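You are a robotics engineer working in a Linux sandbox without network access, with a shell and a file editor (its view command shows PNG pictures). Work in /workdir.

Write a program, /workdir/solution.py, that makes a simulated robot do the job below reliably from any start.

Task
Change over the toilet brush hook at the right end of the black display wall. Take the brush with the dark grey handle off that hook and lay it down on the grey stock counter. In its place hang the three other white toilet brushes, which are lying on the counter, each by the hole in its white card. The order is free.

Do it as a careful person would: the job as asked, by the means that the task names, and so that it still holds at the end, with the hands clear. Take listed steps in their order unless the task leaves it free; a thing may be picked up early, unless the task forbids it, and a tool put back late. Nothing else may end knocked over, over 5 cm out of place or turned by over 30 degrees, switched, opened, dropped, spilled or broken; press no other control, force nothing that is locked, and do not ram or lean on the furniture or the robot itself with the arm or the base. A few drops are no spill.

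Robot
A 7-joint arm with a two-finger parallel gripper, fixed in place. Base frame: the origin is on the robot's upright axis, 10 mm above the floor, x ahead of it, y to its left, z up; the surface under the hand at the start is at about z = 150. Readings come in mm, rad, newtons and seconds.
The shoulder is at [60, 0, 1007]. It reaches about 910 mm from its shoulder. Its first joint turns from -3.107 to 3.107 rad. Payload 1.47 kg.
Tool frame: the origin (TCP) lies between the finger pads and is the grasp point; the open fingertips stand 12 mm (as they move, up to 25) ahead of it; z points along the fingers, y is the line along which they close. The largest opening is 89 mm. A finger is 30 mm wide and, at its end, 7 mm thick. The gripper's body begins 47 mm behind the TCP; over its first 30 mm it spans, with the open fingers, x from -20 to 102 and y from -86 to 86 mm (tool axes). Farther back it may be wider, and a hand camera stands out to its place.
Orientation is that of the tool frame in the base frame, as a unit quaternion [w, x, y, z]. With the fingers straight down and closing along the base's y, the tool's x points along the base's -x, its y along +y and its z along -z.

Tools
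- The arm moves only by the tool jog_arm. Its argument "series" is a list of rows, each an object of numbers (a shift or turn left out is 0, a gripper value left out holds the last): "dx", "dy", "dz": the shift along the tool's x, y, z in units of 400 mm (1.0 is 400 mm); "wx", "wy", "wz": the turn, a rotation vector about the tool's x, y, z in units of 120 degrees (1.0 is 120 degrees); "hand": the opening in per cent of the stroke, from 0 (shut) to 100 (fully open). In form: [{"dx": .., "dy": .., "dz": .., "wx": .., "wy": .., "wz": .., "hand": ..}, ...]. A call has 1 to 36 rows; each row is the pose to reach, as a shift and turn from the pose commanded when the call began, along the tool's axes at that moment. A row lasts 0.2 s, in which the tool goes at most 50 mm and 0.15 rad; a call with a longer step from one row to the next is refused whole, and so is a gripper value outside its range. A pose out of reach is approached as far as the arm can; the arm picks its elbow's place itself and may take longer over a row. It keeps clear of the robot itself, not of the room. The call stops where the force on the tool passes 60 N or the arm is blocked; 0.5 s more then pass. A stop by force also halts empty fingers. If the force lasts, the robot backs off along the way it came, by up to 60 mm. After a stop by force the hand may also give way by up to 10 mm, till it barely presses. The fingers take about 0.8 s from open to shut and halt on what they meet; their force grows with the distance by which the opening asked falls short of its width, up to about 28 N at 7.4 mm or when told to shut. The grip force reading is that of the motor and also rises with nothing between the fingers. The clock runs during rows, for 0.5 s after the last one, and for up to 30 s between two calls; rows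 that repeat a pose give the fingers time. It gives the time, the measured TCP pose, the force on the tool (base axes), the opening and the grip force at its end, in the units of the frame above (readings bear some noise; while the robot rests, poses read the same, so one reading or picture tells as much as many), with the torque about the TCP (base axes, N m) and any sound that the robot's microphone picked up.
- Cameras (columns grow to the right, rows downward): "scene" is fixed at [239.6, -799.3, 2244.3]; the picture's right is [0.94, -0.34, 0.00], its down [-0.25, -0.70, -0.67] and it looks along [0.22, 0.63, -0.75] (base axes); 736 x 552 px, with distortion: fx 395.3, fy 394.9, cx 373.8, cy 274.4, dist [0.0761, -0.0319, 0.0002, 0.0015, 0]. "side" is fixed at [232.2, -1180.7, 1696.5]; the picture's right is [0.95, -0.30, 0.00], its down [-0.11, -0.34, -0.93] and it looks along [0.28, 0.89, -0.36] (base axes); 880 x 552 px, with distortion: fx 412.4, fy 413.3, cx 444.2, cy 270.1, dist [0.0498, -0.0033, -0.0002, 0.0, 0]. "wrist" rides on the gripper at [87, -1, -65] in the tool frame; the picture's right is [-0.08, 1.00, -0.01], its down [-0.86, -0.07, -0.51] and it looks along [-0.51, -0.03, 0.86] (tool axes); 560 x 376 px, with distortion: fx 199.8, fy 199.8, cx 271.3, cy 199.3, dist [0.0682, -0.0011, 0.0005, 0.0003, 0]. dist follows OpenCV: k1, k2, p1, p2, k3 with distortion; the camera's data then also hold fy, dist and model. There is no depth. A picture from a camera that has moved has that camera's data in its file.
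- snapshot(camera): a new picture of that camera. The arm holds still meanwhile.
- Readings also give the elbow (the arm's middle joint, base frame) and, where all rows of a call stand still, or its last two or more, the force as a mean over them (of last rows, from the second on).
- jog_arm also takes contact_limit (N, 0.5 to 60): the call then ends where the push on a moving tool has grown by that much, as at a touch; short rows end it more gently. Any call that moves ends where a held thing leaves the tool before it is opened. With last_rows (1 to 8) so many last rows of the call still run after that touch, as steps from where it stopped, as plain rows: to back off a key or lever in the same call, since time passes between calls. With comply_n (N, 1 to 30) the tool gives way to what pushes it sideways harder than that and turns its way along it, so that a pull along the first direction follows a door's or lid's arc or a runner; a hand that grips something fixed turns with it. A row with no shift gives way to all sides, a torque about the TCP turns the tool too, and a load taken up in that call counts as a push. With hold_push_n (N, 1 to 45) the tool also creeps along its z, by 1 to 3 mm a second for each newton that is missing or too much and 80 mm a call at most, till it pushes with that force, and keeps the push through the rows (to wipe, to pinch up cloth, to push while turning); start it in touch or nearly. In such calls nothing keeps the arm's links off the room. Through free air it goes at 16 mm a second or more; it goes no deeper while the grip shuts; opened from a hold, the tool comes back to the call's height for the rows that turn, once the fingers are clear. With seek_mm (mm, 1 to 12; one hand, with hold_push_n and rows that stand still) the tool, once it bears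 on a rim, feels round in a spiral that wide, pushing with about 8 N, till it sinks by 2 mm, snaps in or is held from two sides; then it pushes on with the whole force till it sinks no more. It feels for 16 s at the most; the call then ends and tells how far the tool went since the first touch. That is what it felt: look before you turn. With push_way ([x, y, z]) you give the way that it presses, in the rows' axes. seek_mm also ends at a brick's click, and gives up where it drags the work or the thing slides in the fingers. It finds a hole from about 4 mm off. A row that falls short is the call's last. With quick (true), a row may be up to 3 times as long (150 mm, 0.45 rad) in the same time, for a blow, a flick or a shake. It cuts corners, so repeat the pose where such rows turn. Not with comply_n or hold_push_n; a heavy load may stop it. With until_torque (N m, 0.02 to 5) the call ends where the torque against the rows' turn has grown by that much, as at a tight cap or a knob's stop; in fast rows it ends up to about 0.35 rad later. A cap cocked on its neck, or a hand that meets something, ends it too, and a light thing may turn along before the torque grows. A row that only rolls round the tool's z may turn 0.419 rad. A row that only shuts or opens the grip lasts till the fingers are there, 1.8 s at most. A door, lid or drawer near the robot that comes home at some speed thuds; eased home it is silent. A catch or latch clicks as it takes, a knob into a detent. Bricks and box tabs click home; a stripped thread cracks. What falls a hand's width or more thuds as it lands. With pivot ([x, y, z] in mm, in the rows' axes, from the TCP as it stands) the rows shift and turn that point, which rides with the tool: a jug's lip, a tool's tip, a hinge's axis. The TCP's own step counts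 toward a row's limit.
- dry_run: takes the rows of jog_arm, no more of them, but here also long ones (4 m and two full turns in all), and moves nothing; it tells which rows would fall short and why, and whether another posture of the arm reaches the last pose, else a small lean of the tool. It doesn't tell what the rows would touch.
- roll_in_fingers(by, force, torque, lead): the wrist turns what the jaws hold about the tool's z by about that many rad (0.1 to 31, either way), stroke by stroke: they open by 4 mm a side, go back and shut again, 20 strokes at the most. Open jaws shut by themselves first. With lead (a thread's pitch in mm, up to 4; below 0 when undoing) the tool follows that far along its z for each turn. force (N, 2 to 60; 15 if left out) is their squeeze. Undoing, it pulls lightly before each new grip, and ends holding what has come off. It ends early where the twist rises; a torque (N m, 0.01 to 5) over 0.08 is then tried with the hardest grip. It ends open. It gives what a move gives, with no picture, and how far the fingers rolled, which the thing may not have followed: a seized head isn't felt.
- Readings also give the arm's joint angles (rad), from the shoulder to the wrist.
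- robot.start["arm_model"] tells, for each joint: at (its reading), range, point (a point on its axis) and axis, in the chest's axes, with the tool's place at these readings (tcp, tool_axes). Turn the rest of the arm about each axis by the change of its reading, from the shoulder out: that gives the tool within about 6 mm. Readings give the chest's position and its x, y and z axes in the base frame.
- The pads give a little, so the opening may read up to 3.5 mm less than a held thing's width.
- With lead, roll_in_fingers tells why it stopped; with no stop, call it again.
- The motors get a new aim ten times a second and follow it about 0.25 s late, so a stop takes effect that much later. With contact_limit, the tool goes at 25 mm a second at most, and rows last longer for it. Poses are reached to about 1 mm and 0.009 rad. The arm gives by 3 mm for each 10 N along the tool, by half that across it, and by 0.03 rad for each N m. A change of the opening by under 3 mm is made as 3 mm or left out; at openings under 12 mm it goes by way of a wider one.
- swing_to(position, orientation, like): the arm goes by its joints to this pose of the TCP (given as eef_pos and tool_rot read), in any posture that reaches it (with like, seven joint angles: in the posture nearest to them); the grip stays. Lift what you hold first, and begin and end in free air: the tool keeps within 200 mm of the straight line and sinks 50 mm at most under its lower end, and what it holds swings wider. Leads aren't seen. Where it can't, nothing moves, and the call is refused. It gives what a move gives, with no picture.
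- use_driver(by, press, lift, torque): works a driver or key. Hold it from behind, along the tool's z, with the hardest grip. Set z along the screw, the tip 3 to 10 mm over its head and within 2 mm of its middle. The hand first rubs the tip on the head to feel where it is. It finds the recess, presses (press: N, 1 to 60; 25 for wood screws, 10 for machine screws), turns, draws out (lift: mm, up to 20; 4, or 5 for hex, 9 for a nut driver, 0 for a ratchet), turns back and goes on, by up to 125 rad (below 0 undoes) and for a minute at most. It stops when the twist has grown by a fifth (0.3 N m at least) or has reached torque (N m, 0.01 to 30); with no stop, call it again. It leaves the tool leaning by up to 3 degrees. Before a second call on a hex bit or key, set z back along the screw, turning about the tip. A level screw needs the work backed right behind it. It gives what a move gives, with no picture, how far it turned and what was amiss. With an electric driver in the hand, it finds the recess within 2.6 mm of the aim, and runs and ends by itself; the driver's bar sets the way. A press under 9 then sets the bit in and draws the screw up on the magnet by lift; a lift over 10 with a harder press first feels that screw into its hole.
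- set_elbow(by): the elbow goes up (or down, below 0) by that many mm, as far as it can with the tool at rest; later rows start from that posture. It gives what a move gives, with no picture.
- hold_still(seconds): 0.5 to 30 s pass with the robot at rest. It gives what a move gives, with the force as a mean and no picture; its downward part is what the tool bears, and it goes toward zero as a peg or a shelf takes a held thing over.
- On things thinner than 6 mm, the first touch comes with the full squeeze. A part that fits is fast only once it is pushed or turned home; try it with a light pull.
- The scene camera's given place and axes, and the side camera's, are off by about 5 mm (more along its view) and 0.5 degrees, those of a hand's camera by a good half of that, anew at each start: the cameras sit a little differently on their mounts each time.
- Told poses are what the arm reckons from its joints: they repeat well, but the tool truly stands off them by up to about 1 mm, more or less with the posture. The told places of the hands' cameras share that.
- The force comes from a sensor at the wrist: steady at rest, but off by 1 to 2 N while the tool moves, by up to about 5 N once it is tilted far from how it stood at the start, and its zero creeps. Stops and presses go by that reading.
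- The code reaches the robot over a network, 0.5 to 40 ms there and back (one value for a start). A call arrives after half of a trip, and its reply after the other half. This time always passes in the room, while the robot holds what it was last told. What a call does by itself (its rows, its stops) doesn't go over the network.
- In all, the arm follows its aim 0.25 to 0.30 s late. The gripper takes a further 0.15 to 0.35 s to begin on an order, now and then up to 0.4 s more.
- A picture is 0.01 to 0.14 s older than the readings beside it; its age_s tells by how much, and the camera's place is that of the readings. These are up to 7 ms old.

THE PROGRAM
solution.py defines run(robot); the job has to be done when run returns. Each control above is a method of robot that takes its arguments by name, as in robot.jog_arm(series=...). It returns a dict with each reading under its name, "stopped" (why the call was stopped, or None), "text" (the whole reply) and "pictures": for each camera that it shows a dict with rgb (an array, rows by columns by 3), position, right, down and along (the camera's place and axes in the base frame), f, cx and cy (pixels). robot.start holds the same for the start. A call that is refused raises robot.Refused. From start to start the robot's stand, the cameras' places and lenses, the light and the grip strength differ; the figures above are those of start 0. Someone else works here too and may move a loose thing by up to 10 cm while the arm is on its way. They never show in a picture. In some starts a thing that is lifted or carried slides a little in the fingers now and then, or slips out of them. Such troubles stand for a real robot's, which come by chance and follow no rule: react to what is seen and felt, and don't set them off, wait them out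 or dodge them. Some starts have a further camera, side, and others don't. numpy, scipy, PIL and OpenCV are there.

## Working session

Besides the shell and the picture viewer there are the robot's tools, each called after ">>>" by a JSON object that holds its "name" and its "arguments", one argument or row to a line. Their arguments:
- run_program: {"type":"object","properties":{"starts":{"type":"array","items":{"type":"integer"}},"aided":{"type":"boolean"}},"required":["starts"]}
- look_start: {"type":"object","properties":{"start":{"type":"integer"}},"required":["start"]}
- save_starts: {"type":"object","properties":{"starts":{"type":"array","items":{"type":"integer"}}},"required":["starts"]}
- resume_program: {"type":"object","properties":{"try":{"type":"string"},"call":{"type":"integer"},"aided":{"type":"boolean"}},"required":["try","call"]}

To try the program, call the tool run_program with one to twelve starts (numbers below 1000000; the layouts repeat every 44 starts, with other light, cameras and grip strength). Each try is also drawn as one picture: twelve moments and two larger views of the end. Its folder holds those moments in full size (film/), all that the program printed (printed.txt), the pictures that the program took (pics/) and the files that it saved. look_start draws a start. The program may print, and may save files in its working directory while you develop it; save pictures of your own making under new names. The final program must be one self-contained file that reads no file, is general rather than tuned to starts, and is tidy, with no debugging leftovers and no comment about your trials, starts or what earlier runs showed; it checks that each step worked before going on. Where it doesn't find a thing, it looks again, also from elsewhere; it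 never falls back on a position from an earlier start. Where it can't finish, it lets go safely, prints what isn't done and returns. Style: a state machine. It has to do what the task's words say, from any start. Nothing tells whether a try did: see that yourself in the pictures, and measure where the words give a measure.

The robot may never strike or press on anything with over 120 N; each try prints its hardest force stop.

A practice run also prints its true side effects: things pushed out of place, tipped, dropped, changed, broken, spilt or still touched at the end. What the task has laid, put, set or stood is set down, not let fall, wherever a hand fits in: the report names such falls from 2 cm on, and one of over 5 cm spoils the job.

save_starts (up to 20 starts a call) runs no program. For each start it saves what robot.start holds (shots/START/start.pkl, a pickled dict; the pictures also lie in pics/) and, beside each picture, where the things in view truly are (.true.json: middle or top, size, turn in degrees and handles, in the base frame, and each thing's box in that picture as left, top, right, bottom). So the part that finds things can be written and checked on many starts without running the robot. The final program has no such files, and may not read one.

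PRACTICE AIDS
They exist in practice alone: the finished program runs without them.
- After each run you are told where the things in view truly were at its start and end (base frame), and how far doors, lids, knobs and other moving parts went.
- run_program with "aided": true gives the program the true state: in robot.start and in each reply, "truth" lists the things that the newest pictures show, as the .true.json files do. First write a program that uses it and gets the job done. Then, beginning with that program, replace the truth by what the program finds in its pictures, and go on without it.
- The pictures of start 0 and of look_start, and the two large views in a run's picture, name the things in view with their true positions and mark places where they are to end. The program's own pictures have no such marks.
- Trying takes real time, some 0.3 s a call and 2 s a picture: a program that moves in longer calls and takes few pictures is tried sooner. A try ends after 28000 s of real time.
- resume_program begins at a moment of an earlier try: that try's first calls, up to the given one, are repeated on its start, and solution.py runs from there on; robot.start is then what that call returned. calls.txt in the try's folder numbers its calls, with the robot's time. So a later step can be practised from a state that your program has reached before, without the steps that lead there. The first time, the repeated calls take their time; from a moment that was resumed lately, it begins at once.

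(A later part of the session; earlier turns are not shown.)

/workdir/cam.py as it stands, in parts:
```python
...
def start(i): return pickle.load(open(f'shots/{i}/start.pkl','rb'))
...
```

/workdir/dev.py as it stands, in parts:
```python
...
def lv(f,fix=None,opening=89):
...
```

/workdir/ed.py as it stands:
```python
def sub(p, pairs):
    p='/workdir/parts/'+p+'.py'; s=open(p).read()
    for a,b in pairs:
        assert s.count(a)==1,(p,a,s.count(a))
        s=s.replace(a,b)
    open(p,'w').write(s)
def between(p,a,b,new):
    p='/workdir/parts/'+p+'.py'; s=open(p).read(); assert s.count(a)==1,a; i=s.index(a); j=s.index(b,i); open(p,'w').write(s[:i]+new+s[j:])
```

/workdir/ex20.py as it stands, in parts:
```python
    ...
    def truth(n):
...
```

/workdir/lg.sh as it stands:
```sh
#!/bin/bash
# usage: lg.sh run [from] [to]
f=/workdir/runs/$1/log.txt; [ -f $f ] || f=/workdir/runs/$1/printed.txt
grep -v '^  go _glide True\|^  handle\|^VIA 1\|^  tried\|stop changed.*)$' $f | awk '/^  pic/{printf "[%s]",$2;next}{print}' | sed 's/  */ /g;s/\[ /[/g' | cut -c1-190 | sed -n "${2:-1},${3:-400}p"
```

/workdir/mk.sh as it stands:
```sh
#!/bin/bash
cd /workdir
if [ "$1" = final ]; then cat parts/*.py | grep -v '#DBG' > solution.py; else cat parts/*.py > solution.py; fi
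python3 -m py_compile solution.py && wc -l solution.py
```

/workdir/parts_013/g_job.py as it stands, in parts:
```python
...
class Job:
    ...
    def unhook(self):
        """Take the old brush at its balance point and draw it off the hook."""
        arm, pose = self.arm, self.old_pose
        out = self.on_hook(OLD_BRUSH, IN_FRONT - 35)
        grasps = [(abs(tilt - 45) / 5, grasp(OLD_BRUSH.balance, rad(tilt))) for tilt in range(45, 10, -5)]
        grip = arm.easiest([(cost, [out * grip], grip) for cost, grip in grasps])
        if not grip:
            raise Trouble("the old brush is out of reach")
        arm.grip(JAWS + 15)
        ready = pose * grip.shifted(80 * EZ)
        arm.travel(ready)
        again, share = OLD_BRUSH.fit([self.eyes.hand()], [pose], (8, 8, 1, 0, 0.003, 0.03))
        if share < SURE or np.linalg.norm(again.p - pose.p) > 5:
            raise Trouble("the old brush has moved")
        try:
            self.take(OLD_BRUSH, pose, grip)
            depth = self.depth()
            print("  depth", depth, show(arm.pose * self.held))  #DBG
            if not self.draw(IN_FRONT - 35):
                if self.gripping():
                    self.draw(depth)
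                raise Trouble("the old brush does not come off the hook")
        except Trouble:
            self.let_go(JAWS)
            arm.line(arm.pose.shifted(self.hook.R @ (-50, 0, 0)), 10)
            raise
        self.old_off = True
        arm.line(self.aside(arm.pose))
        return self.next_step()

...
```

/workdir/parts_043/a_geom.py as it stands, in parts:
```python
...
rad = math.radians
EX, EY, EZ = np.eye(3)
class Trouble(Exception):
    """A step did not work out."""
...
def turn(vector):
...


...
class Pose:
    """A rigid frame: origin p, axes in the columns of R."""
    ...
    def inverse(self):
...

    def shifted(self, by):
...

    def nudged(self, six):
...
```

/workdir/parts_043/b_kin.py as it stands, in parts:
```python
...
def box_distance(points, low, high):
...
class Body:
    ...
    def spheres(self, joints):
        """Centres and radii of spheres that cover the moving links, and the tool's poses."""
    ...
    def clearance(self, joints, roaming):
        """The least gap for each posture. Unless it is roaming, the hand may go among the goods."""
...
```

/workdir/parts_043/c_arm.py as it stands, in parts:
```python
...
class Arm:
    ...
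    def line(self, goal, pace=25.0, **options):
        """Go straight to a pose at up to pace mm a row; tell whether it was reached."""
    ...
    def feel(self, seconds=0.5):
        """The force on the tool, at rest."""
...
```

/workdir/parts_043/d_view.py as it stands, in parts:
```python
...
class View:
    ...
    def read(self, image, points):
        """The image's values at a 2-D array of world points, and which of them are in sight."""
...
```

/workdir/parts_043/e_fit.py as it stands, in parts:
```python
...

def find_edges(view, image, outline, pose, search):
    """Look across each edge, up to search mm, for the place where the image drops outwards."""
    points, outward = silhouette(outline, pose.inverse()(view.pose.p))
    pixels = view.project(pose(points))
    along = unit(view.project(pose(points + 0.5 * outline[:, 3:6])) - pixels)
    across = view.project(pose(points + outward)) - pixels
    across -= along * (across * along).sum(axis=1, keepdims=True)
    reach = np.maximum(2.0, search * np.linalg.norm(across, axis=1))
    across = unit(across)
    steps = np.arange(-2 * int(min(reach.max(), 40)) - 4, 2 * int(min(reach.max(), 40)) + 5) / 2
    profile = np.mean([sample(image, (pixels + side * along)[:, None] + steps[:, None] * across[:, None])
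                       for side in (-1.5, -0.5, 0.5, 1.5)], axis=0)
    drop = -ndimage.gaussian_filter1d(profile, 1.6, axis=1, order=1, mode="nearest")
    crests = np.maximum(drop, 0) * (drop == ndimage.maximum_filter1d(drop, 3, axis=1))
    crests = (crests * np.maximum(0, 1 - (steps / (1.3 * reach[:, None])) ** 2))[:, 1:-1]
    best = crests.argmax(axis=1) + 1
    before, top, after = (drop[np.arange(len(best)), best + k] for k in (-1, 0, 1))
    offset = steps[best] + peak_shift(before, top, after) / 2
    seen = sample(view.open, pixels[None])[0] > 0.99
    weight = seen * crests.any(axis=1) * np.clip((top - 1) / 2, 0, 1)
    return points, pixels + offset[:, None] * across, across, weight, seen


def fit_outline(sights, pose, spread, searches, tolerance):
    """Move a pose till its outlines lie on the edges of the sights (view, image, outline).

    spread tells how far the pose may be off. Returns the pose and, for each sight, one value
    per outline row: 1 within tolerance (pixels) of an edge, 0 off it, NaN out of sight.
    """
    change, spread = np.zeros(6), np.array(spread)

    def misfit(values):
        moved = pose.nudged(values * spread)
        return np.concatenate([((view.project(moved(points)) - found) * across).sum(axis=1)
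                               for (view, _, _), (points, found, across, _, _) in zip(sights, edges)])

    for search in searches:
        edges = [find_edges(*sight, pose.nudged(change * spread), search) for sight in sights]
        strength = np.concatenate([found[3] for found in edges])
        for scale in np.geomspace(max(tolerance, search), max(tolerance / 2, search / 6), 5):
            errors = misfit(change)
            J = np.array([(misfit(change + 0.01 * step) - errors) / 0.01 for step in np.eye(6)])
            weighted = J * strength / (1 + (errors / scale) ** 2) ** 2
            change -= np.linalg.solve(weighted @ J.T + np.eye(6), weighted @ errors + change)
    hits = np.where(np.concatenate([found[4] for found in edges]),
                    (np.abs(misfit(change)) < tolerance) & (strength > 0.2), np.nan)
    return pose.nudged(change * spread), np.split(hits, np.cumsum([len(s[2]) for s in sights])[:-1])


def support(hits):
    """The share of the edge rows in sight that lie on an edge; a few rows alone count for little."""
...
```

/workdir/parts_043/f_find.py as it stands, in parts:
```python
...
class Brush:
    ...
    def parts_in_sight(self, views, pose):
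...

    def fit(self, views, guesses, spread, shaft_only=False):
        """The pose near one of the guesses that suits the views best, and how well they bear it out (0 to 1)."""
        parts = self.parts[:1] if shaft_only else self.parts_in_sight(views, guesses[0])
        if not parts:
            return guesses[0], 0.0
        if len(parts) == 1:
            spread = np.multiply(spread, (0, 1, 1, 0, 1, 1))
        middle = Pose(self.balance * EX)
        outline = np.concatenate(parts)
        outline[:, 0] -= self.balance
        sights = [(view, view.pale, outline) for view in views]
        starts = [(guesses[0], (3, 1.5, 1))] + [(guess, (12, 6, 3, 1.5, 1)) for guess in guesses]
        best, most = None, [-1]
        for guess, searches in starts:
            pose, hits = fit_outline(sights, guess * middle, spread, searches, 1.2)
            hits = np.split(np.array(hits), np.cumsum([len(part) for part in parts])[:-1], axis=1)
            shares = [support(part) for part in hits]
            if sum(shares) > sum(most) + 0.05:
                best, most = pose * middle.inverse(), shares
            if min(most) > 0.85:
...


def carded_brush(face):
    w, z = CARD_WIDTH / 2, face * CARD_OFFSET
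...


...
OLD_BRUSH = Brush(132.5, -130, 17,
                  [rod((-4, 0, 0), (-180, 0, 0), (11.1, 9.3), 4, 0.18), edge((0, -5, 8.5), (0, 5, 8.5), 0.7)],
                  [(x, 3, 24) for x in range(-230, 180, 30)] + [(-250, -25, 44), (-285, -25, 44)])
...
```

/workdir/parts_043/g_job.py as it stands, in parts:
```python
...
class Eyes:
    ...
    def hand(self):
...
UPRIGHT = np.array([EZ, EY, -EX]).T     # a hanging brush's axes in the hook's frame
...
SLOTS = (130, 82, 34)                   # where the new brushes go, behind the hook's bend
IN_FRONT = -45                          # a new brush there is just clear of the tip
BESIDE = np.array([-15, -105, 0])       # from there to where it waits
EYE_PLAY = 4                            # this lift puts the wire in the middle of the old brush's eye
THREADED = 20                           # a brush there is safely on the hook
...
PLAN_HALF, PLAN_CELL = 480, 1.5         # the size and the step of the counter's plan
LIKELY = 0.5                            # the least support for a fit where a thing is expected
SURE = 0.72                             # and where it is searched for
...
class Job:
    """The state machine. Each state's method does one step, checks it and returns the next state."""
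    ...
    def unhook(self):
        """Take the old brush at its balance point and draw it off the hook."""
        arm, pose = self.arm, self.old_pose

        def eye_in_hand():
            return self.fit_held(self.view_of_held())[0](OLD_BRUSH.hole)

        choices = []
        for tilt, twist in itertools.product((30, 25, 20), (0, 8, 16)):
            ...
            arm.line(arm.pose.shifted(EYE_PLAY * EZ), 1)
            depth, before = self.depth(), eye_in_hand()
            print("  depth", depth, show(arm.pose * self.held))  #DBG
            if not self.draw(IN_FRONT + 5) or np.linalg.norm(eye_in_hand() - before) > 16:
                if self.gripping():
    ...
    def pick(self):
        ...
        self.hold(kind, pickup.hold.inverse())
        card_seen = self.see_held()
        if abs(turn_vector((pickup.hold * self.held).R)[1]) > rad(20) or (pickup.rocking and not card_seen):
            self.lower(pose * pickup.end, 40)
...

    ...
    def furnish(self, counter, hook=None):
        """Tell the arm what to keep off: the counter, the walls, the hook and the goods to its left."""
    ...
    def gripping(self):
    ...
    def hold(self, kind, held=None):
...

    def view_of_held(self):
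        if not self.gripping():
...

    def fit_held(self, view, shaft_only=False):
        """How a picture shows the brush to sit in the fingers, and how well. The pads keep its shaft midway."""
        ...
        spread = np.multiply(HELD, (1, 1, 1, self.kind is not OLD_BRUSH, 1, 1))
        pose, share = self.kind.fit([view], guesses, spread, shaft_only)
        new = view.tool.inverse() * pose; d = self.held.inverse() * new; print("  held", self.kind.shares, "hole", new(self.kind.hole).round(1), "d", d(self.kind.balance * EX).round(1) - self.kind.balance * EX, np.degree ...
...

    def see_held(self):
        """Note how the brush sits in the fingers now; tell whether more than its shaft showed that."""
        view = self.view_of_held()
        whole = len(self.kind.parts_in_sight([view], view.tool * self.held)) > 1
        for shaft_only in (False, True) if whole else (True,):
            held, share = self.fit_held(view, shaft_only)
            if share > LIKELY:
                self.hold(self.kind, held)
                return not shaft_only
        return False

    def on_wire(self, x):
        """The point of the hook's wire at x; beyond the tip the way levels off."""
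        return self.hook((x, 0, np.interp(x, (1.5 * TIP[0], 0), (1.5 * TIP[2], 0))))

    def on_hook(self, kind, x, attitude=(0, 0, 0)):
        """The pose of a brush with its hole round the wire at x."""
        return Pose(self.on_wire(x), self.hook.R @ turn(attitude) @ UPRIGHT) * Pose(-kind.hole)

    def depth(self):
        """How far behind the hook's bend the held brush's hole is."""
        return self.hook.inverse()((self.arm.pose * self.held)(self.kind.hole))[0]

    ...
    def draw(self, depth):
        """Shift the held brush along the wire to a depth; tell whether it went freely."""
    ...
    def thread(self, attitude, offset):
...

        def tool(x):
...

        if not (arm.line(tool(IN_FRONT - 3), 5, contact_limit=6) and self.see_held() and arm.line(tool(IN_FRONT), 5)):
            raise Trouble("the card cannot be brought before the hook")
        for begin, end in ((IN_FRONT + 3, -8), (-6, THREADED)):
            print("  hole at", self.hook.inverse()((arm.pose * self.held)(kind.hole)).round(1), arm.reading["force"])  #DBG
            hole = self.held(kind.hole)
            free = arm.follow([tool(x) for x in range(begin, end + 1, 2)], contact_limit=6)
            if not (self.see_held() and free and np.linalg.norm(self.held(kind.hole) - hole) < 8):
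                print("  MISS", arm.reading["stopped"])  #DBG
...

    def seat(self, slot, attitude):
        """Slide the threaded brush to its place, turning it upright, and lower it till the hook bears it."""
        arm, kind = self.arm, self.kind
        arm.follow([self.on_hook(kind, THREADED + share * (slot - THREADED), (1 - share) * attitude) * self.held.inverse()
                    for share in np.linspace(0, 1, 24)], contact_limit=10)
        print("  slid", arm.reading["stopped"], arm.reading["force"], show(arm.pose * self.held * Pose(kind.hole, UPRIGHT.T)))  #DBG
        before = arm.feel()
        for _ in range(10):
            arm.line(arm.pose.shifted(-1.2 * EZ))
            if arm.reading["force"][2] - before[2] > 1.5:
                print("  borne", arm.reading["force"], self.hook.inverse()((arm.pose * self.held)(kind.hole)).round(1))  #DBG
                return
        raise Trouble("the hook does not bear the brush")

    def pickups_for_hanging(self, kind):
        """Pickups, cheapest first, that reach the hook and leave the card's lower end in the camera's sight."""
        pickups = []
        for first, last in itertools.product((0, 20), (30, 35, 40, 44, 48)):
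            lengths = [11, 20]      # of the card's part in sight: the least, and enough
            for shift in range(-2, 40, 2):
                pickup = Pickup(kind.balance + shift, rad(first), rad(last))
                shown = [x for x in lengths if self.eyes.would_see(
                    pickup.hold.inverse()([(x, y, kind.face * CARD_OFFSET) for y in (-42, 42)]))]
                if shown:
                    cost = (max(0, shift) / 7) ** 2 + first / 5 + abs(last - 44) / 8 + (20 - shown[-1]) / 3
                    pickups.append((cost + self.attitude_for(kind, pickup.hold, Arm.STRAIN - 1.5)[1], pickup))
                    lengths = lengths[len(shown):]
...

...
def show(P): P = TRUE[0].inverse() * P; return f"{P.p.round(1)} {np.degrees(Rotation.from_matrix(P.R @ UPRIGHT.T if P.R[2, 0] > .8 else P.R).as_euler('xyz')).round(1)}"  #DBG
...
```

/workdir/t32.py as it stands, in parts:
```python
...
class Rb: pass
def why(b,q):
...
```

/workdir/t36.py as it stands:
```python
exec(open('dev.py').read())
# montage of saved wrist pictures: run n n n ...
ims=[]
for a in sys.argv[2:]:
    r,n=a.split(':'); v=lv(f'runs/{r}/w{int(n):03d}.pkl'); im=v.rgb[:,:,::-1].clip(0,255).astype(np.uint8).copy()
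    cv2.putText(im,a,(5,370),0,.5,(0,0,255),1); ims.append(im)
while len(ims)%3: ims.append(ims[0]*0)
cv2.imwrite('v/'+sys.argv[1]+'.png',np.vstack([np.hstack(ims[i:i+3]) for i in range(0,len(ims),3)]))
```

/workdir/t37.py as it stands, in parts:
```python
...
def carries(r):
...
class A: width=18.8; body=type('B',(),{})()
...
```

```bash
cd /workdir && cat > t38.py <<'E'
exec(open('t37.py').read().split("if __name__")[0])
def follow(k,v,held,shaft_only):
    pinch=Pose(held(k.balance*EX))
    swings = (0, -10, 10, -20, 20) + ((-30, 30, -40, 40) if shaft_only else ())
    G=[v.tool*pinch*Pose(R=turn(rad(s)*EY))*pinch.inverse()*held*Pose(sl*EX) for s in swings for sl in ((0,) if shaft_only else (0,-15,15,-30))]
    p,s=k.fit([v],G,(15,0,0,0,.15,0),shaft_only); return v.tool.inverse()*p,s
for a in sys.argv[1:]:
  for r in sorted(glob.glob('runs/'+a+'*')):
    for ci,(k,held,name,pics) in enumerate(carries(r)):
        j=Job.__new__(Job); j.arm=A(); j.hold(k,held); o=f'{r[5:]} {ci} {name}'; first=True
        if not any(st=='HANG' for st,n in pics): continue
        for st,n in pics:
            if st=='LAY_DOWN': break
            v=lv(f'{r}/w{n:03d}.pkl')
            if st=='PICK' or first:
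                with contextlib.redirect_stdout(io.StringIO()): h,s=j.fit_held(v)
                first=st=='PICK'; j.hold(k,h); ref=h; old=Job.__new__(Job); old.arm=A(); old.hold(k,h)
                if not first: o+=f' {n}:{s:.2f}'
            else:
                h,s=follow(k,v,j.held,False); j.hold(k,h); d=ref.inverse()(h(k.hole))-k.hole
                with contextlib.redirect_stdout(io.StringIO()): h2,s2=old.fit_held(v)
                old.hold(k,h2); e=ref.inverse()(h2(k.hole))-k.hole
                o+=f' | {s:.2f} {d[0]:.1f},{d[2]:.0f} ({e[0]:.1f},{e[1]:.0f},{e[2]:.0f})'
        print(o,flush=True)
E
python3 t38.py 043; grep -h borne runs/043*/log.txt | sed 's/.*\] \[//;s/\]//' | awk '{printf "%s ",$3}'
```

```text
043_start214 1 T0/48/14 32:0.76 | 0.93 0.3,-1 (-0.2,-1,1) | 0.85 0.8,-3 (-0.4,-1,1) | 0.87 0.2,-2 (-0.6,-1,1)
043_start214 3 F0/44/-2 51:0.91 | 0.77 -0.2,0 (-0.1,-0,1) | 0.69 -0.3,1 (-0.3,-0,1) | 0.69 -0.1,0 (-0.1,-0,-1)
043_start214 5 T0/48/14 70:0.30 | 0.81 -0.7,1 (-0.2,-1,5)
043_start214 6 T0/48/14 86:0.76 | 0.58 -0.2,-1 (0.3,-1,-1) | 0.90 -0.4,-3 (-0.7,-0,1) | 0.90 0.2,-2 (-0.1,-0,2)
043_start224 1 T0/44/4 32:0.33 | 0.89 1.0,-1 (0.5,0,0) | 0.89 0.5,-0 (0.3,-0,-0) | 0.89 0.4,-1 (0.4,-0,-1)
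043_start224 3 T0/44/4 51:0.40 | 0.71 4.4,-9 (0.1,1,9) | 0.65 4.8,-9 (0.3,2,10) | 0.65 5.1,-8 (0.3,2,13)
043_start224 5 F0/40/-2 70:0.93 | 0.70 1.1,-1 (0.4,1,4) | 0.70 0.5,0 (-0.1,1,9) | 0.67 -0.1,0 (-0.5,1,8)
043_start225 1 T0/48/10 32:0.81 | 0.95 0.3,-2 (0.3,-0,-2) | 0.81 -0.9,0 (0.2,-1,-2) | 0.93 -0.6,-0 (-0.1,-1,-1)
043_start225 3 T0/48/10 54:0.88 | 0.64 0.9,0 (1.0,0,1) | 0.65 0.6,1 (0.9,-0,3) | 0.59 0.7,-0 (1.0,-1,2)
043_start225 5 F0/44/-2 73:0.66 | 0.61 4.1,-7 (-0.2,0,3) | 0.55 5.2,-10 (-0.1,0,2) | 0.60 -26.3,-34 (-25.0,6,-22) | 0.55 -5.2,-28 (-1.4,-0,-18) | 0.55 -0.8,-38 (-1.2,0,-22) | 0.48 -4.4,-27 (-1.9,0,-24)
043_start226 1 T0/44/6 32:0.95 | 0.83 -1.0,1 (-0.1,-1,-1) | 0.92 -0.4,0 (-0.1,-1,0) | 0.95 -0.3,-1 (-0.4,-0,-0)
043_start226 3 T0/44/6 51:0.95 | 0.55 -0.8,1 (0.6,-1,-1) | 0.60 -0.5,1 (0.7,-1,1) | 0.57 -0.8,2 (0.4,-1,3)
043_start226 5 F0/44/-2 70:0.94 | 0.78 0.4,-1 (0.4,-0,-0) | 0.66 0.1,0 (0.3,-0,3) | 0.62 0.4,-0 (0.6,-1,3)
043_start230 1 T0/40/0 32:0.89 | 0.82 -3.0,-1 (-3.4,-0,0) | 0.90 -2.9,1 (-3.2,0,2) | 0.64 -2.5,-0 (-3.3,0,2)
043_start230 3 T0/40/0 51:0.90 | 0.49 -0.4,2 (-0.9,-1,0) | 0.51 0.3,2 (-0.4,-0,1) | 0.51 -1.0,2 (-1.1,-1,0)
043_start230 5 F0/40/-2 70:0.95 | 0.56 -0.3,2 (0.6,-0,3) | 0.58 -0.4,3 (0.8,-0,5) | 0.52 -0.4,2 (0.8,0,4)
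043_start237 1 T0/48/12 32:0.95 | 0.95 0.2,-1 (-0.1,0,-0) | 0.95 -0.3,0 (-0.4,0,0) | 0.95 -0.4,0 (-0.5,-0,0)
043_start237 3 T0/48/12 51:0.95 | 0.71 1.0,-1 (0.2,1,1) | 0.63 1.5,-2 (0.5,1,0) | 0.62 1.0,-2 (0.4,1,-0)
043_start237 5 F0/44/2 70:0.91 | 0.58 -1.2,2 (-0.1,1,1) | 0.74 0.1,-0 (-0.0,-0,1) | 0.79 -0.1,0 (-0.1,0,1)
043_start239 1 T0/48/10 32:0.51 | 0.71 -2.2,-1 (-3.4,-1,-2) | 0.72 -1.9,-0 (-3.3,-1,-1) | 0.63 -3.0,1 (-3.6,-1,-1)
043_start239 3 T0/48/10 54:0.50 | 0.64 0.3,-1 (0.7,1,4) | 0.69 0.4,-1 (0.8,1,5) | 0.82 -0.0,-1 (0.3,0,1)
043_start239 5 F0/44/-2 73:0.92 | 0.77 0.6,-2 (0.1,0,0) | 0.80 -0.1,-0 (-0.2,-0,0) | 0.88 0.6,-1 (0.1,0,0)
043_start252 1 T0/48/18 32:0.77 | 0.74 1.1,-2 (0.4,-0,-5) | 0.75 1.1,-2 (0.2,0,-5) | 0.77 1.1,-1 (0.5,0,-6)
043_start252 3 T0/48/18 51:0.81 | 0.53 0.6,-2 (0.0,-0,-7) | 0.65 3.8,-8 (0.3,0,-5) | 0.68 3.5,-8 (-0.7,-1,-10)
043_start252 5 F0/48/2 70:0.95 | 0.73 1.0,-2 (0.2,-1,-0) | 0.72 2.0,-3 (0.7,-1,0) | 0.79 1.4,-2 (0.3,-1,0)
043_start256 1 T0/48/8 32:0.95 | 0.95 0.0,0 (-0.2,-0,-1) | 0.84 1.7,-4 (0.0,1,-2) | 0.90 0.8,-1 (-0.2,0,-1)
043_start256 3 T0/48/8 51:0.95 | 0.65 -0.3,-0 (0.1,2,6) | 0.65 -0.2,-0 (0.2,2,10) | 0.66 0.6,0 (0.4,3,12)
043_start256 5 F0/44/-2 88:0.95 | 0.74 0.2,-1 (-0.1,0,-1) | 0.75 1.4,-4 (0.3,0,-1) | 0.81 1.0,-2 (0.5,1,-1)
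043_start257 1 T0/48/6 32:0.93 | 0.93 1.5,-2 (0.5,-1,-0) | 0.91 2.1,-3 (0.3,-1,1) | 0.93 0.8,1 (0.7,-1,1)
043_start257 3 T0/48/6 51:0.93 | 0.79 -0.2,-1 (-0.1,-1,-1) | 0.61 0.3,-1 (0.3,-0,0) | 0.68 -0.0,-0 (0.0,-0,1)
043_start257 5 F0/44/-2 70:0.84 | 0.70 11.2,-22 (3.6,1,-2) | 0.60 8.4,-14 (1.2,-0,8) | 0.70 10.4,-20 (1.1,-1,10) | 0.74 9.4,-18 (0.3,-2,13) | 0.53 12.6,-13 (-1.1,-4,25) | 0.69 13.8,-17 (-0.7,-4,23) | 0.72 6.0,8 (1.5,-5,22) | 0.77 7.0,-2 (-0.4,-5,22) | 0.82 7.8,-1 (-0.6,-5,24) | 0.73 7.9,-2 (-0.5,-5,23)
043_start258 1 T0/44/-2 32:0.94 | 0.94 0.1,0 (-0.2,-0,-1) | 0.84 -0.7,2 (-0.5,-0,-0) | 0.94 0.5,0 (-0.2,0,-0)
043_start258 2 T0/35/2 43:0.57 | 0.55 1.6,-5 (0.7,1,-4) | 0.76 1.3,-3 (0.9,1,-3) | 0.56 1.6,-5 (0.7,1,-3)
043_start258 4 F0/44/-2 62:0.95 | 0.52 -0.4,2 (0.4,-0,2) | 0.61 0.4,-1 (0.5,-1,1) | 0.59 0.3,-0 (0.5,-0,2)
043_start6 1 T0/44/-2 32:0.94 | 0.94 -0.0,0 (-0.0,-0,-1) | 0.94 0.5,0 (0.4,-0,-0) | 0.93 0.2,1 (0.3,-0,-1)
043_start6 3 T0/44/-2 51:0.94 | 0.64 0.0,-2 (0.6,0,1) | 0.67 0.2,-1 (1.1,-0,3) | 0.53 0.1,0 (1.2,-0,4)
043_start6 5 F0/44/-2 70:0.66 | 0.74 -0.0,2 (-1.9,-0,2) | 0.78 0.3,1 (-0.1,1,-1) | 0.71 -0.1,2 (-3.0,-1,6) | 0.64 -0.8,3 (0.6,2,-1) | 0.60 -0.2,3 (-2.6,-0,5) | 0.62 3.5,-7 (0.0,2,-2)
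-3.5 -2.7 -3.4 -3. -1.9 -2.9 -1. -4.1 -4.1 -3.8 -3.3 -2.4 -3.9 -4.4 0.5 -3.2 -3.1 -2.5 7.9 -2.7 -2.2 -3.6 -4.1 -2.7 -3.2 -1.9 -2. -4.1 -3.4 0.1 -4.5 -3.7 -3.5 -4. -3. -2.7 
```

```bash
cd /workdir && ./lg.sh 043_start239 | grep -v "lying\|again\|without\|TIGHT" | cut -c1-160 | sed -n '/take True/,/== PICK/p' | head -22; python3 t36.py m43b 043_start239:32 043_start239:33 043_start239:35 043_start239:36 043_start224:32 043_start224:51
```

```text
 take True [310.7 -634.1 921.6] [-1. 0.5 -40.4] 0/48/10 True
 grip 18.7 [0.6, -0.5, 1.1] 21.8
 rocked [-1.0, 0.2, 3.4] True [-1.57 0.13 0.18 2.2 1.56 0.52 -2.04] [93.]
[31] held [0.95, 0.9, 0.95] hole [178.2 0.6 199.5] d [1. -1. -3.8] [3.1 0.3 0.1] 18.7
== HANG 177.4
 attitude [0. 16. 0.]
[32] held [0.95, 0.33, 0.76] hole [174.6 1.7 199.8] d [-2.1 0.8 4.6] [-0.5 1.7 -0.4] 18.7
[33] held [0.94, 0.92, 0.95] hole [171.1 2.5 198.4] d [-3.4 0.3 0.5] [1.5 0.5 -0.2] 18.7
 hole at [-45.1 -0.3 14.4] [-0.4, -0.5, -1.5]
[34] held [0.94, 0.92, 0.95] hole [171.8 2.2 197.9] d [0.1 0.1 0.6] [0. -0.1 0. ] 18.7
 hole at [-7.4 1. 2.8] [-0.1, -0.6, -1.5]
[35] held [0.94, 0.92, 0.95] hole [171.3 2.8 197.9] d [-0.3 -0.3 -0.1] [0. 0.1 -0. ] 18.7
 slid stopped in row 22: the force on the tool changed by as much as was asked; the commanded pose now lies on the row's line, as far along as the tool got [-0.
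 borne [-0.6, -0.8, 2.2] [109.9 -1.8 7.9]
[36] hangs [124.4 -13.5 4.9] [0.34, 0.64, 0.76] [620.7 -177.5 1521.6] [1.2 11.3 -45.8]
== CHECK_HOOK 225.8
[37][38][39] shaft [70. 9. -255.2] 0.91
== PICK 248.9
 take True [64.6 -515.9 921.8] [-1.2 0.5 139.8] 0/0/6 False
 grip 18.7 [-0.3, -0.5, 2.2] 22.1
 rocked [-0.3, -0.5, 2.2] True [-1.35 0.48 -0.09 1.48 0.07 1.19 2.39] [93.]
[45] held [0.93] hole [264. 1. 5.9] d [0. -0.2 -1.3] [-0. -1.7 -0.2] 18.7
```

View /workdir/v/m43b.png

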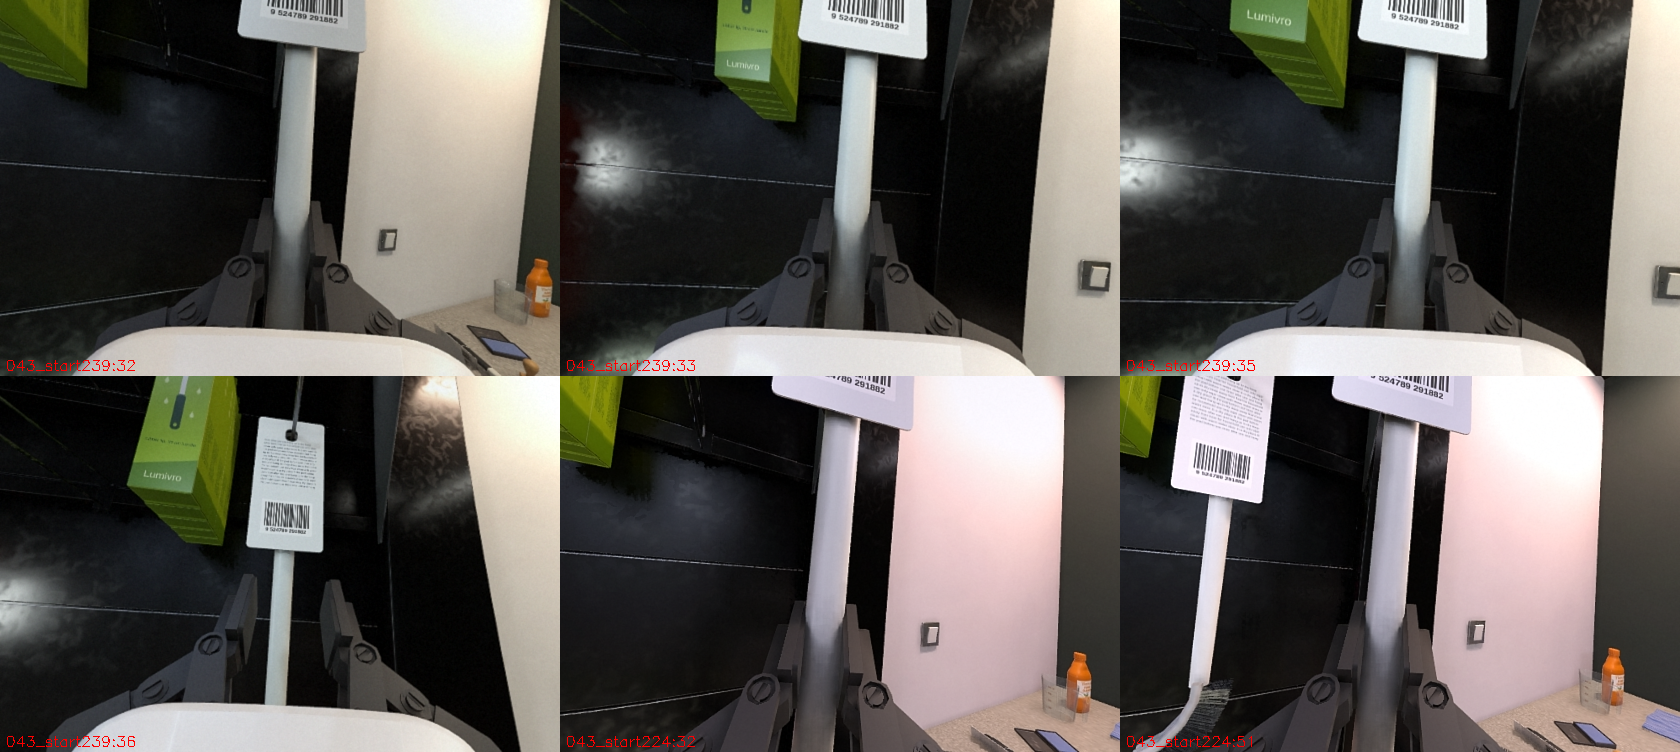

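```bash
cd /workdir && cat > /tmp/e.py <<'E'
import sys; sys.path.insert(0,'/workdir')
from ed import *
sub('e_fit',[
('''def find_edges(view, image, outline, pose, search):
    """Look across each edge, up to search mm, for the place where the image drops outwards."""''',
'''def find_edges(view, image, outline, pose, search, rising):
    """Look across each edge, up to search mm, for where the image drops outwards; a rise counts by a share."""'''),
('''mode="nearest")
''','''mode="nearest")
    drop = np.maximum(drop, -rising * drop)
'''),
("crests = np.maximum(drop, 0) * (drop ==","crests = drop * (drop =="),
("def fit_outline(sights, pose, spread, searches, tolerance):","def fit_outline(sights, pose, spread, searches, tolerance, rising=0.0):"),
("pose.nudged(change * spread), search) for","pose.nudged(change * spread), search, rising) for"),
])
sub('f_find',[
("def fit(self, views, guesses, spread, shaft_only=False):","def fit(self, views, guesses, spread, shaft_only=False, rising=0.0):"),
("spread, searches, 1.2)","spread, searches, 1.2, rising)")])
sub('g_job',[("self.kind.fit([view], guesses, spread, shaft_only)","self.kind.fit([view], guesses, spread, shaft_only, RISING)"),
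("LIKELY = 0.5 ","RISING = 0.8\nLIKELY = 0.5 ")])
E
python3 /tmp/e.py; cat > t39.py <<'E'
exec(open('t37.py').read().split("if __name__")[0])
RISING=float(sys.argv[1]); E=[]; S=[]; O=[]
for a in sys.argv[2:]:
  for r in sorted(glob.glob('runs/'+a+'*')):
    for ci,(k,held,name,pics) in enumerate(carries(r)):
        j=Job.__new__(Job); j.arm=A(); j.hold(k,held); o=f'{r[14:]} {ci} {name}'; bad=False; last=None
        for st,n in pics:
            v=lv(f'{r}/w{n:03d}.pkl'); j.view_of_held=lambda:v; ref=j.held
            with contextlib.redirect_stdout(io.StringIO()): w=j.see_held()
            d=ref.inverse()(j.held(k.hole))-k.hole; s=(min(k.shares)+np.mean(k.shares))/2
            o+=f' | {st[0]}{n} {s:.2f} {d[0]:.1f},{d[1]:.0f},{d[2]:.0f}'
            if st==last=='HANG': E.append(d); bad|=abs(d[0])>2 or abs(d[2])>7 or abs(d[1])>2
            if st=='HANG': S.append(s); bad|=s<.6
            if len(k.shares)==1 and last: O.append(d[2]); bad|=abs(d[2])>20
            last=st
        if bad: print(o,flush=True)
print('hang steps rms',np.sqrt(np.mean(np.square(E),0)),'p90',np.percentile(np.abs(E),90,axis=0),'support',np.percentile(S,[2,10,50]),'shaft',np.percentile(np.abs(O),[50,90,97,100]))
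E
export OMP_NUM_THREADS=1; (python3 t39.py 0 043 > /tmp/o1 & python3 t39.py 0.8 043 > /tmp/o2; wait); tail -1 /tmp/o1; wc -l /tmp/o1; cat /tmp/o2
```

```text
hang steps rms [3.26 1.27 3.61] p90 [2.03 1.16 5.26] support [0.58 0.65 0.84] shaft [  9.04  35.58 158.78 198.34]
28 /tmp/o1
214 0 old | U15 0.96 -0.0,-0,0 | U16 0.96 -0.0,-0,-4 | L20 0.81 -1.3,-3,-29 | L21 0.90 -0.5,3,22
214 5 T0/48/14 | P69 0.92 2.6,-0,-7 | H70 0.65 -10.5,4,69 | H71 0.73 -0.0,-4,-0 | L75 0.62 25.6,-34,-22 | L76 0.66 -0.9,-38,-14
225 4 F-15/-15/6 | P64 0.90 0.0,-1,3 | L65 0.90 0.0,-0,1 | L66 0.88 -1.9,-1,-29
225 5 F0/44/-2 | P72 0.86 -1.2,1,16 | H73 0.91 -0.2,-0,-3 | H74 0.82 -0.1,0,3 | H75 0.83 -32.3,6,-24 | H76 0.84 30.1,-4,25 | H77 0.78 -1.4,1,-26 | H78 0.78 0.2,0,0 | H79 0.81 -0.5,-1,-0
230 1 T0/40/0 | P31 0.91 1.1,-1,1 | H32 0.89 -9.3,-0,18 | H33 0.90 -3.4,0,0 | H34 0.90 0.2,0,1 | H35 0.90 -0.1,0,0
237 0 old | U15 0.96 -0.0,-1,-2 | U16 0.96 -0.0,0,1 | L20 0.86 -2.9,-5,-38 | L21 0.87 -1.9,3,29
239 0 old | U15 0.96 -0.0,-2,-2 | U16 0.96 -0.0,0,1 | L20 0.83 -4.9,-2,-51 | L21 0.86 -0.7,2,14
239 1 T0/48/10 | P31 0.92 1.0,-1,-5 | H32 0.55 -2.3,-1,-2 | H33 0.93 -3.3,-1,-2 | H34 0.93 0.1,0,1 | H35 0.93 -0.3,-1,-0
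256 4 F-10/-10/6 | P61 0.79 0.0,-1,4 | L62 0.80 0.0,-0,1 | L63 0.92 -0.1,-0,-4 | L67 0.92 -0.0,-1,-1 | L71 0.92 -0.0,-0,-0 | L75 0.95 -0.0,0,0 | L76 0.89 -28.7,-9,120 | L80 0.95 -30.6,7,-118 | L81 0.95 0.0,1,2
257 0 old | U15 0.96 -0.0,-2,3 | U16 0.96 -0.0,0,0 | L20 0.92 0.2,-2,-27 | L21 0.91 -1.1,1,27
257 5 F0/44/-2 | P69 0.90 0.9,1,2 | H70 0.84 -1.0,-0,12 | H71 0.95 -2.7,-3,6 | H72 0.78 0.2,0,0 | H73 0.94 0.0,-0,-1 | H74 0.87 -0.1,-0,-0 | H75 0.78 -1.0,-3,13 | H76 0.93 0.7,1,-3 | H77 0.90 -0.6,-2,9 | H78 0.90 0.1,0,-9 | H79 0.92 0.1,-0,2 | H80 0.78 -0.1,-0,-0
258 0 old | U15 0.97 -0.0,-0,2 | U16 0.97 -0.0,0,1 | L20 0.83 -1.2,-3,-35 | L21 0.82 -0.6,3,14
258 2 T0/35/2 | P42 0.85 1.3,-1,4 | H43 0.57 -3.2,-1,-4 | H44 0.90 0.6,1,-4 | H45 0.82 0.3,-0,1 | H46 0.84 -0.2,0,-0
6 0 old | U15 0.97 -0.0,-1,4 | U16 0.97 0.0,0,0 | L20 0.83 -2.0,-4,-33 | L21 0.92 -1.6,3,25
6 5 F0/44/-2 | P69 0.95 1.9,-0,5 | H70 0.83 -1.0,1,-1 | H71 0.84 -1.6,-0,3 | H72 0.95 1.5,1,-4 | H73 0.86 -3.0,-2,7 | H74 0.95 3.4,3,-7 | H75 0.88 -3.2,-2,7 | H76 0.87 2.6,2,-7
hang steps rms [4.09 1.1  4.64] p90 [1.01 1.44 3.94] support [0.65 0.75 0.9 ] shaft [  2.31  28.01  43.09 120.23]
```

```bash
cd /workdir && cat > /tmp/e.py <<'E'
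import sys; sys.path.insert(0,'/workdir')
from ed import *
between('f_find','    def fit(self, views, guesses','def carded_brush','''    def fit(self, views, guesses, spread, shaft_only=False, in_hand=False):
        """The pose near one of the guesses that suits the views best, and how well they bear it out (0 to 1).

        In the hand a brush may be darker than what is behind it, and the first guess is much the likeliest.
        """
        parts = self.parts[:1] if shaft_only else self.parts_in_sight(views, guesses[0])
        if not parts:
            return guesses[0], 0.0
        if len(parts) == 1:
            spread = np.multiply(spread, (0, 1, 1, 0, 1, 1))
        middle = Pose(self.balance * EX)
        outline = np.concatenate(parts)
        outline[:, 0] -= self.balance
        sights = [(view, view.pale, outline) for view in views]
        starts = [(guesses[0], (3, 1.5, 1), 0.12 * in_hand)] + [(guess, (12, 6, 3, 1.5, 1), 0) for guess in guesses]
        best, most, merit = None, None, -1
        for guess, searches, bonus in starts:
            pose, hits = fit_outline(sights, guess * middle, spread, searches, 1.2, 0.8 * in_hand)
            hits = np.split(np.array(hits), np.cumsum([len(part) for part in parts])[:-1], axis=1)
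            shares = [support(part) for part in hits]
            if np.mean(shares) > merit + 0.02:
                best, most, merit = pose * middle.inverse(), shares, np.mean(shares) + bonus
            if min(most) > 0.85:
                break
        self.shares = [round(s, 2) for s in most]  #DBG
        return best, (min(most) + np.mean(most)) / 2


''')
sub('g_job',[("shaft_only, RISING)","shaft_only, in_hand=True)"),("RISING = 0.8\n",""),
("""        arm, pose = self.arm, self.old_pose

        def eye_in_hand():
            return self.fit_held(self.view_of_held())[0](OLD_BRUSH.hole)

""","""        arm, pose = self.arm, self.old_pose
"""),
("""            depth, before = self.depth(), eye_in_hand()
""","""            depth = self.depth()
"""),
("np.linalg.norm(eye_in_hand() - before) > 16:","self.has_swung(16):"),
("        card_seen = self.see_held()\n","        card_seen = self.see_held() > 1\n"),
("""        if not (arm.line(tool(IN_FRONT - 3), 5, contact_limit=6) and self.see_held() and arm.line(tool(IN_FRONT), 5)):
""","""        free = arm.line(tool(IN_FRONT - 3), 5, contact_limit=6)
        if not (free and self.see_held() > 1 and arm.line(tool(IN_FRONT), 5)):
"""),
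("""            hole = self.held(kind.hole)
""",""),
("if not (self.see_held() and free and np.linalg.norm(self.held(kind.hole) - hole) < 8):","if self.has_swung(11) or not free:"),
("EYE_PLAY = 4                            # this lift puts the wire in the middle of the old brush's eye","EYE_PLAY = 3.7                          # this lift puts the wire in the middle of a hanging brush's eye"),
])
between('g_job','    def view_of_held(self):','    def fit_held(','')
between('g_job','    def see_held(self):','    def on_wire(','''    def see_held(self):
        """Note how the brush sits in the fingers now; tell how many of its parts showed that."""
        if not self.gripping():
            raise Trouble("the brush slipped out")
        view = self.eyes.hand()
        in_sight = len(self.kind.parts_in_sight([view], view.tool * self.held))
        for parts in (in_sight, 1) if in_sight > 1 else (1,):
            held, share = self.fit_held(view, parts == 1)
            if share > LIKELY:
                self.hold(self.kind, held)
                return parts
        return 0

    def has_swung(self, least):
        """Tell whether the held brush's hole has moved that far in the hand. A smaller change is not noted."""
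        kind, before = self.kind, self.held
        if self.see_held() and np.linalg.norm(self.held(kind.hole) - before(kind.hole)) < least:
            self.hold(kind, before)
            return False
        return True

''')
sub('g_job',[("def fit_held(self, view, shaft_only=False):","def fit_held(self, view, shaft_only):")])
between('g_job','    def seat(self, slot, attitude):','    def pickups_for_hanging(','''    def seat(self, slot, attitude):
        """Turn the threaded brush upright, feel for the wire, and slide the brush clear of it to its place."""
        arm, kind = self.arm, self.kind
        poses = [self.on_hook(kind, THREADED + share * (min(SLOTS) - THREADED), (1 - share) * attitude)
                 for share in np.linspace(0, 1, 20)]
        arm.follow([pose * self.held.inverse() for pose in poses], contact_limit=10)
        print("  upright", arm.reading["stopped"], arm.reading["force"], show(arm.pose * self.held * Pose(kind.hole, UPRIGHT.T)))  #DBG
        self.settle()
        if slot > min(SLOTS):
            arm.line(arm.pose.shifted(EYE_PLAY * EZ), 1)
            self.draw(slot)
            print("  slid", arm.reading["stopped"], arm.reading["force"], show(arm.pose * self.held * Pose(kind.hole, UPRIGHT.T)))  #DBG
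            self.settle()

    def settle(self):
        """Lower the threaded brush till the hook bears it."""
        arm = self.arm
        before = arm.feel()
        for _ in range(10):
            arm.line(arm.pose.shifted(-1.2 * EZ))
            if arm.reading["force"][2] - before[2] > 1.5:
                print("  borne", arm.reading["force"], self.hook.inverse()((arm.pose * self.held)(self.kind.hole)).round(1))  #DBG
                return
        raise Trouble("the hook does not bear the brush")

''')
E
python3 /tmp/e.py; ./mk.sh; sed -i 's/j.view_of_held=lambda:v;/j.eyes=type("E",(),{"hand":lambda s:v})();/' t39.py; export OMP_NUM_THREADS=1; (python3 t39.py 0 039 > /tmp/o1 & python3 t39.py 0.8 043 > /tmp/o2; wait); cat /tmp/o1 /tmp/o2 | cut -c1-260
```

```text
1489 solution.py
136 1 T0/48/34 | P31 0.85 -0.4,-0,14 | H32 0.76 -1.1,-0,14 | H33 0.91 -2.4,-1,6 | H34 0.93 0.3,-1,-1 | H35 0.91 -0.3,0,-1
136 2 T0/48/34 | P42 0.90 1.7,-1,-4 | H43 0.93 -1.0,2,22 | H44 0.89 -5.8,-2,-15 | H45 0.88 -0.2,0,3 | H46 0.88 0.0,-0,-1
184 1 T0/44/2 | P31 0.95 1.3,-1,-4 | H32 0.65 -6.9,-1,-3 | H33 0.92 -4.0,-0,-0 | H34 0.92 -0.1,1,-1 | H35 0.92 -0.0,-0,1
209 1 T0/44/-2 | P31 0.94 -0.3,-1,-1 | H32 0.90 -1.1,-2,6 | H33 0.94 -1.7,5,3 | H34 0.94 0.0,-0,-0 | H35 0.93 0.1,-1,0
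209 3 T0/40/-2 | P50 0.93 0.3,0,-1 | H51 0.68 2.5,0,-11 | H52 0.75 -4.1,0,4 | H53 0.93 0.0,0,2 | H54 0.92 -0.3,0,-0
209 5 F0/40/-2 | P69 0.95 1.8,-0,6 | H70 0.95 -1.4,2,-3 | H71 0.92 -5.0,-4,8 | H72 0.89 -0.0,0,0 | H73 0.81 -0.1,-0,0
214 0 old | U15 0.86 -0.7,-0,-21 | U16 0.88 -0.0,-1,1 | L20 0.84 -13.5,-8,85 | L21 0.69 -18.8,4,97 | L25 0.88 -28.9,2,116 | L32 0.87 -0.7,16,8 | L39 0.50 0.0,-0,-0 | L43 0.81 -11.7,-16,70
hang steps rms [1.51 1.14 3.18] p90 [2.13 1.   4.85] support [0.68 0.76 0.91] shaft [  2.57  50.54  97.25 115.76]
214 5 T0/48/14 | P69 0.92 2.6,-0,-7 | H70 0.65 -10.5,4,69 | H71 0.73 -0.0,-4,-0 | L75 0.62 25.6,-34,-22 | L76 0.66 -0.9,-38,-14
225 4 F-15/-15/6 | P64 0.90 0.0,-1,3 | L65 0.90 0.0,-0,1 | L66 0.79 -2.4,-1,-29
225 5 F0/44/-2 | P72 0.86 -1.2,1,16 | H73 0.91 -0.2,-0,-3 | H74 0.82 -0.1,0,3 | H75 0.77 0.1,-0,-1 | H76 0.84 -0.2,0,-1 | H77 0.81 -1.6,1,-26 | H78 0.78 0.2,0,0 | H79 0.81 -0.5,-1,0
230 1 T0/40/0 | P31 0.91 1.1,-1,1 | H32 0.89 -9.3,-0,18 | H33 0.90 -3.4,0,0 | H34 0.90 0.2,0,1 | H35 0.90 -0.1,0,0
237 4 F0/0/6 | P61 0.95 0.0,-0,1 | L62 0.95 0.0,-0,1 | L63 0.80 -0.7,-3,-28
239 0 old | U15 0.96 -0.0,-2,-2 | U16 0.96 -0.0,0,1 | L20 0.78 -0.6,1,-22 | L21 0.95 -0.0,-2,-9
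239 1 T0/48/10 | P31 0.92 1.0,-1,-5 | H32 0.55 -2.3,-1,-2 | H33 0.93 -3.3,-1,-2 | H34 0.93 0.1,0,1 | H35 0.93 -0.3,-1,-0
252 0 old | U15 0.95 -0.0,-2,2 | U16 0.95 -0.0,-0,-0 | L20 0.91 -0.0,-0,-5 | L21 0.79 -0.9,-3,-21
257 5 F0/44/-2 | P69 0.90 0.9,1,2 | H70 0.84 -1.0,-0,12 | H71 0.95 -2.7,-3,6 | H72 0.78 0.2,0,0 | H73 0.94 0.0,-0,-1 | H74 0.87 -0.1,-0,-0 | H75 0.78 -1.0,-3,13 | H76 0.93 0.7,1,-3 | H77 0.90 -0.6,-2,9 | H78 0.90 0.1,0,-9 | H79 0.92 0.1,-0,2 | H80 0.78 -0.1,-0
258 0 old | U15 0.97 -0.0,-0,2 | U16 0.97 -0.0,0,1 | L20 0.75 -1.6,-3,-29 | L21 0.85 -0.4,3,12
258 2 T0/35/2 | P42 0.85 1.3,-1,4 | H43 0.57 -3.2,-1,-4 | H44 0.90 0.6,1,-4 | H45 0.82 0.3,-0,1 | H46 0.84 -0.2,0,-0
6 4 F0/0/6 | P61 0.93 0.0,-2,2 | L62 0.95 -0.0,-0,-0 | L63 0.70 -1.3,-1,-23
6 5 F0/44/-2 | P69 0.95 1.9,-0,5 | H70 0.83 -1.0,1,-1 | H71 0.84 -1.6,-0,3 | H72 0.95 1.5,1,-4 | H73 0.86 -3.0,-2,7 | H74 0.95 3.4,3,-7 | H75 0.88 -3.2,-2,7 | H76 0.85 -4.1,-3,9
hang steps rms [0.89 0.9  3.42] p90 [0.9  1.12 3.03] support [0.65 0.75 0.9 ] shaft [ 1.79 17.16 24.73 29.23]
```

```bash
cd /workdir && cat > t40.py <<'E'
exec(open('t32.py').read().split('for i in map')[0])
for i,q in ((6,[2.34,0.33,-1.03,1.69,-2.52,1.17,2.67]),(32,[-0.1,0.21,-0.32,1.72,-2.78,1.32,2.68]),(6,[2.37,-0.8,-0.34,2.49,-2.4,1.6,1.74])):
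    r=Rb(); r.start=start(i); O,H,th=truth(i); F=Pose(O,H); j=Job(r); j.hook=F*Pose((-133,0,-3.7)); j.counter=F*Pose((-100,-640,-750)); j.furnish(j.counter,j.hook); b=j.arm.body
    q=np.array(q); c,rr,_,_=b.spheres(q[None]); c=c[0]
    print(i,why(b,q),b.clearance(q,False),[(k,(g:=box_distance(f.inverse()(c[:9]),lo,hi)-rr[:9]).min().round(),g.argmin()) for k,(f,lo,hi) in enumerate(b.goods)]); print(np.c_[F.inverse()(c),rr][:10].round())
E
python3 t40.py; grep -B3 -A3 "TIGHT" runs/043_start226/log.txt | cut -c1-140 | head -20; grep "^counter" runs/043_start226/log.txt runs/043_start252/log.txt
```

```text
6 mast0:3=-13 wall1:14=64 strain 0.3 [-12.66] [(0, np.float64(173.0), np.int64(0)), (1, np.float64(73.0), np.int64(0)), (2, np.float64(324.0), np.int64(7)), (3, np.float64(-14.0), np.int64(8))]
[[-586. -296. -652.   95.]
 [-582. -248. -514.   70.]
 [-578. -201. -375.   70.]
 [-531. -179. -384.   88.]
 [-456. -124. -333.   70.]
 [-376.  -91. -358.   55.]
 [-296.  -57. -383.   65.]
 [-217.  -24. -408.   75.]
 [-166.    8. -454.   55.]
 [-127.    6. -413.   50.]]
32 wall1:14=60 wall4:6=88 strain 0.7 [4.87] [(0, np.float64(242.0), np.int64(0)), (1, np.float64(81.0), np.int64(0)), (2, np.float64(326.0), np.int64(6)), (3, np.float64(-35.0), np.int64(8))]
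[[-612. -225. -644.   95.]
 [-589. -205. -501.   70.]
 [-567. -184. -358.   70.]
 [-520. -164. -368.   88.]
 [-435. -122. -320.   70.]
 [-357.  -89. -351.   55.]
 [-279.  -56. -381.   65.]
 [-201.  -23. -412.   75.]
 [-145.    7. -454.   55.]
 [-110.    4. -409.   50.]]
6 mast0:7=-0 wall4:8=43 strain 0.4 [-0.13] [(0, np.float64(173.0), np.int64(0)), (1, np.float64(73.0), np.int64(0)), (2, np.float64(432.0), np.int64(7)), (3, np.float64(269.0), np.int64(8))]
[[-586. -296. -652.   95.]
 [-592. -401. -550.   70.]
 [-598. -506. -448.   70.]
 [-578. -472. -413.   88.]
 [-539. -397. -349.   70.]
 [-516. -311. -361.   55.]
 [-493. -225. -374.   65.]
 [-470. -139. -387.   75.]
 [-448.  -67. -397.   55.]
 [-402.  -76. -366.   50.]]
  hole at [-9.  -0.5  3.6] [1.3, -1.3, -1.7]
  pic 35
  held [0.95, 0.95] hole [190.4   0.4 192.6] d [-0.3  0.3  0.3] [-0.1  0.1  0. ] 18.3
  TIGHT jog -14 [ 2.34  0.33 -1.03  1.69 -2.52  1.17  2.67] None
  slid None [1.6, -1.4, -1.9] [ 218.6  634.  1653.8] [-0.2  0.3 49. ]
  TIGHT jog -14 [ 2.34  0.33 -1.03  1.7  -2.52  1.18  2.67] None
  TIGHT jog -14 [ 2.34  0.33 -1.03  1.7  -2.52  1.18  2.68] None
  TIGHT jog -14 [ 2.34  0.33 -1.03  1.7  -2.52  1.18  2.68] None
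  borne [1.4, -1.5, 0.6] [131.    0.4  -3.8]
  pic 36
  hangs [120.9   1.1  -4.2] [0.97, 0.98, 0.95] [ 214.3  626.5 1506.1] [-1.   0.5 49.6]
runs/043_start226/log.txt:counter [622.2 118.4 909.7] [ 0.  0. 49.]
runs/043_start252/log.txt:counter [  82.5 -653.6  902.4] [  0.   0. -48.]
```

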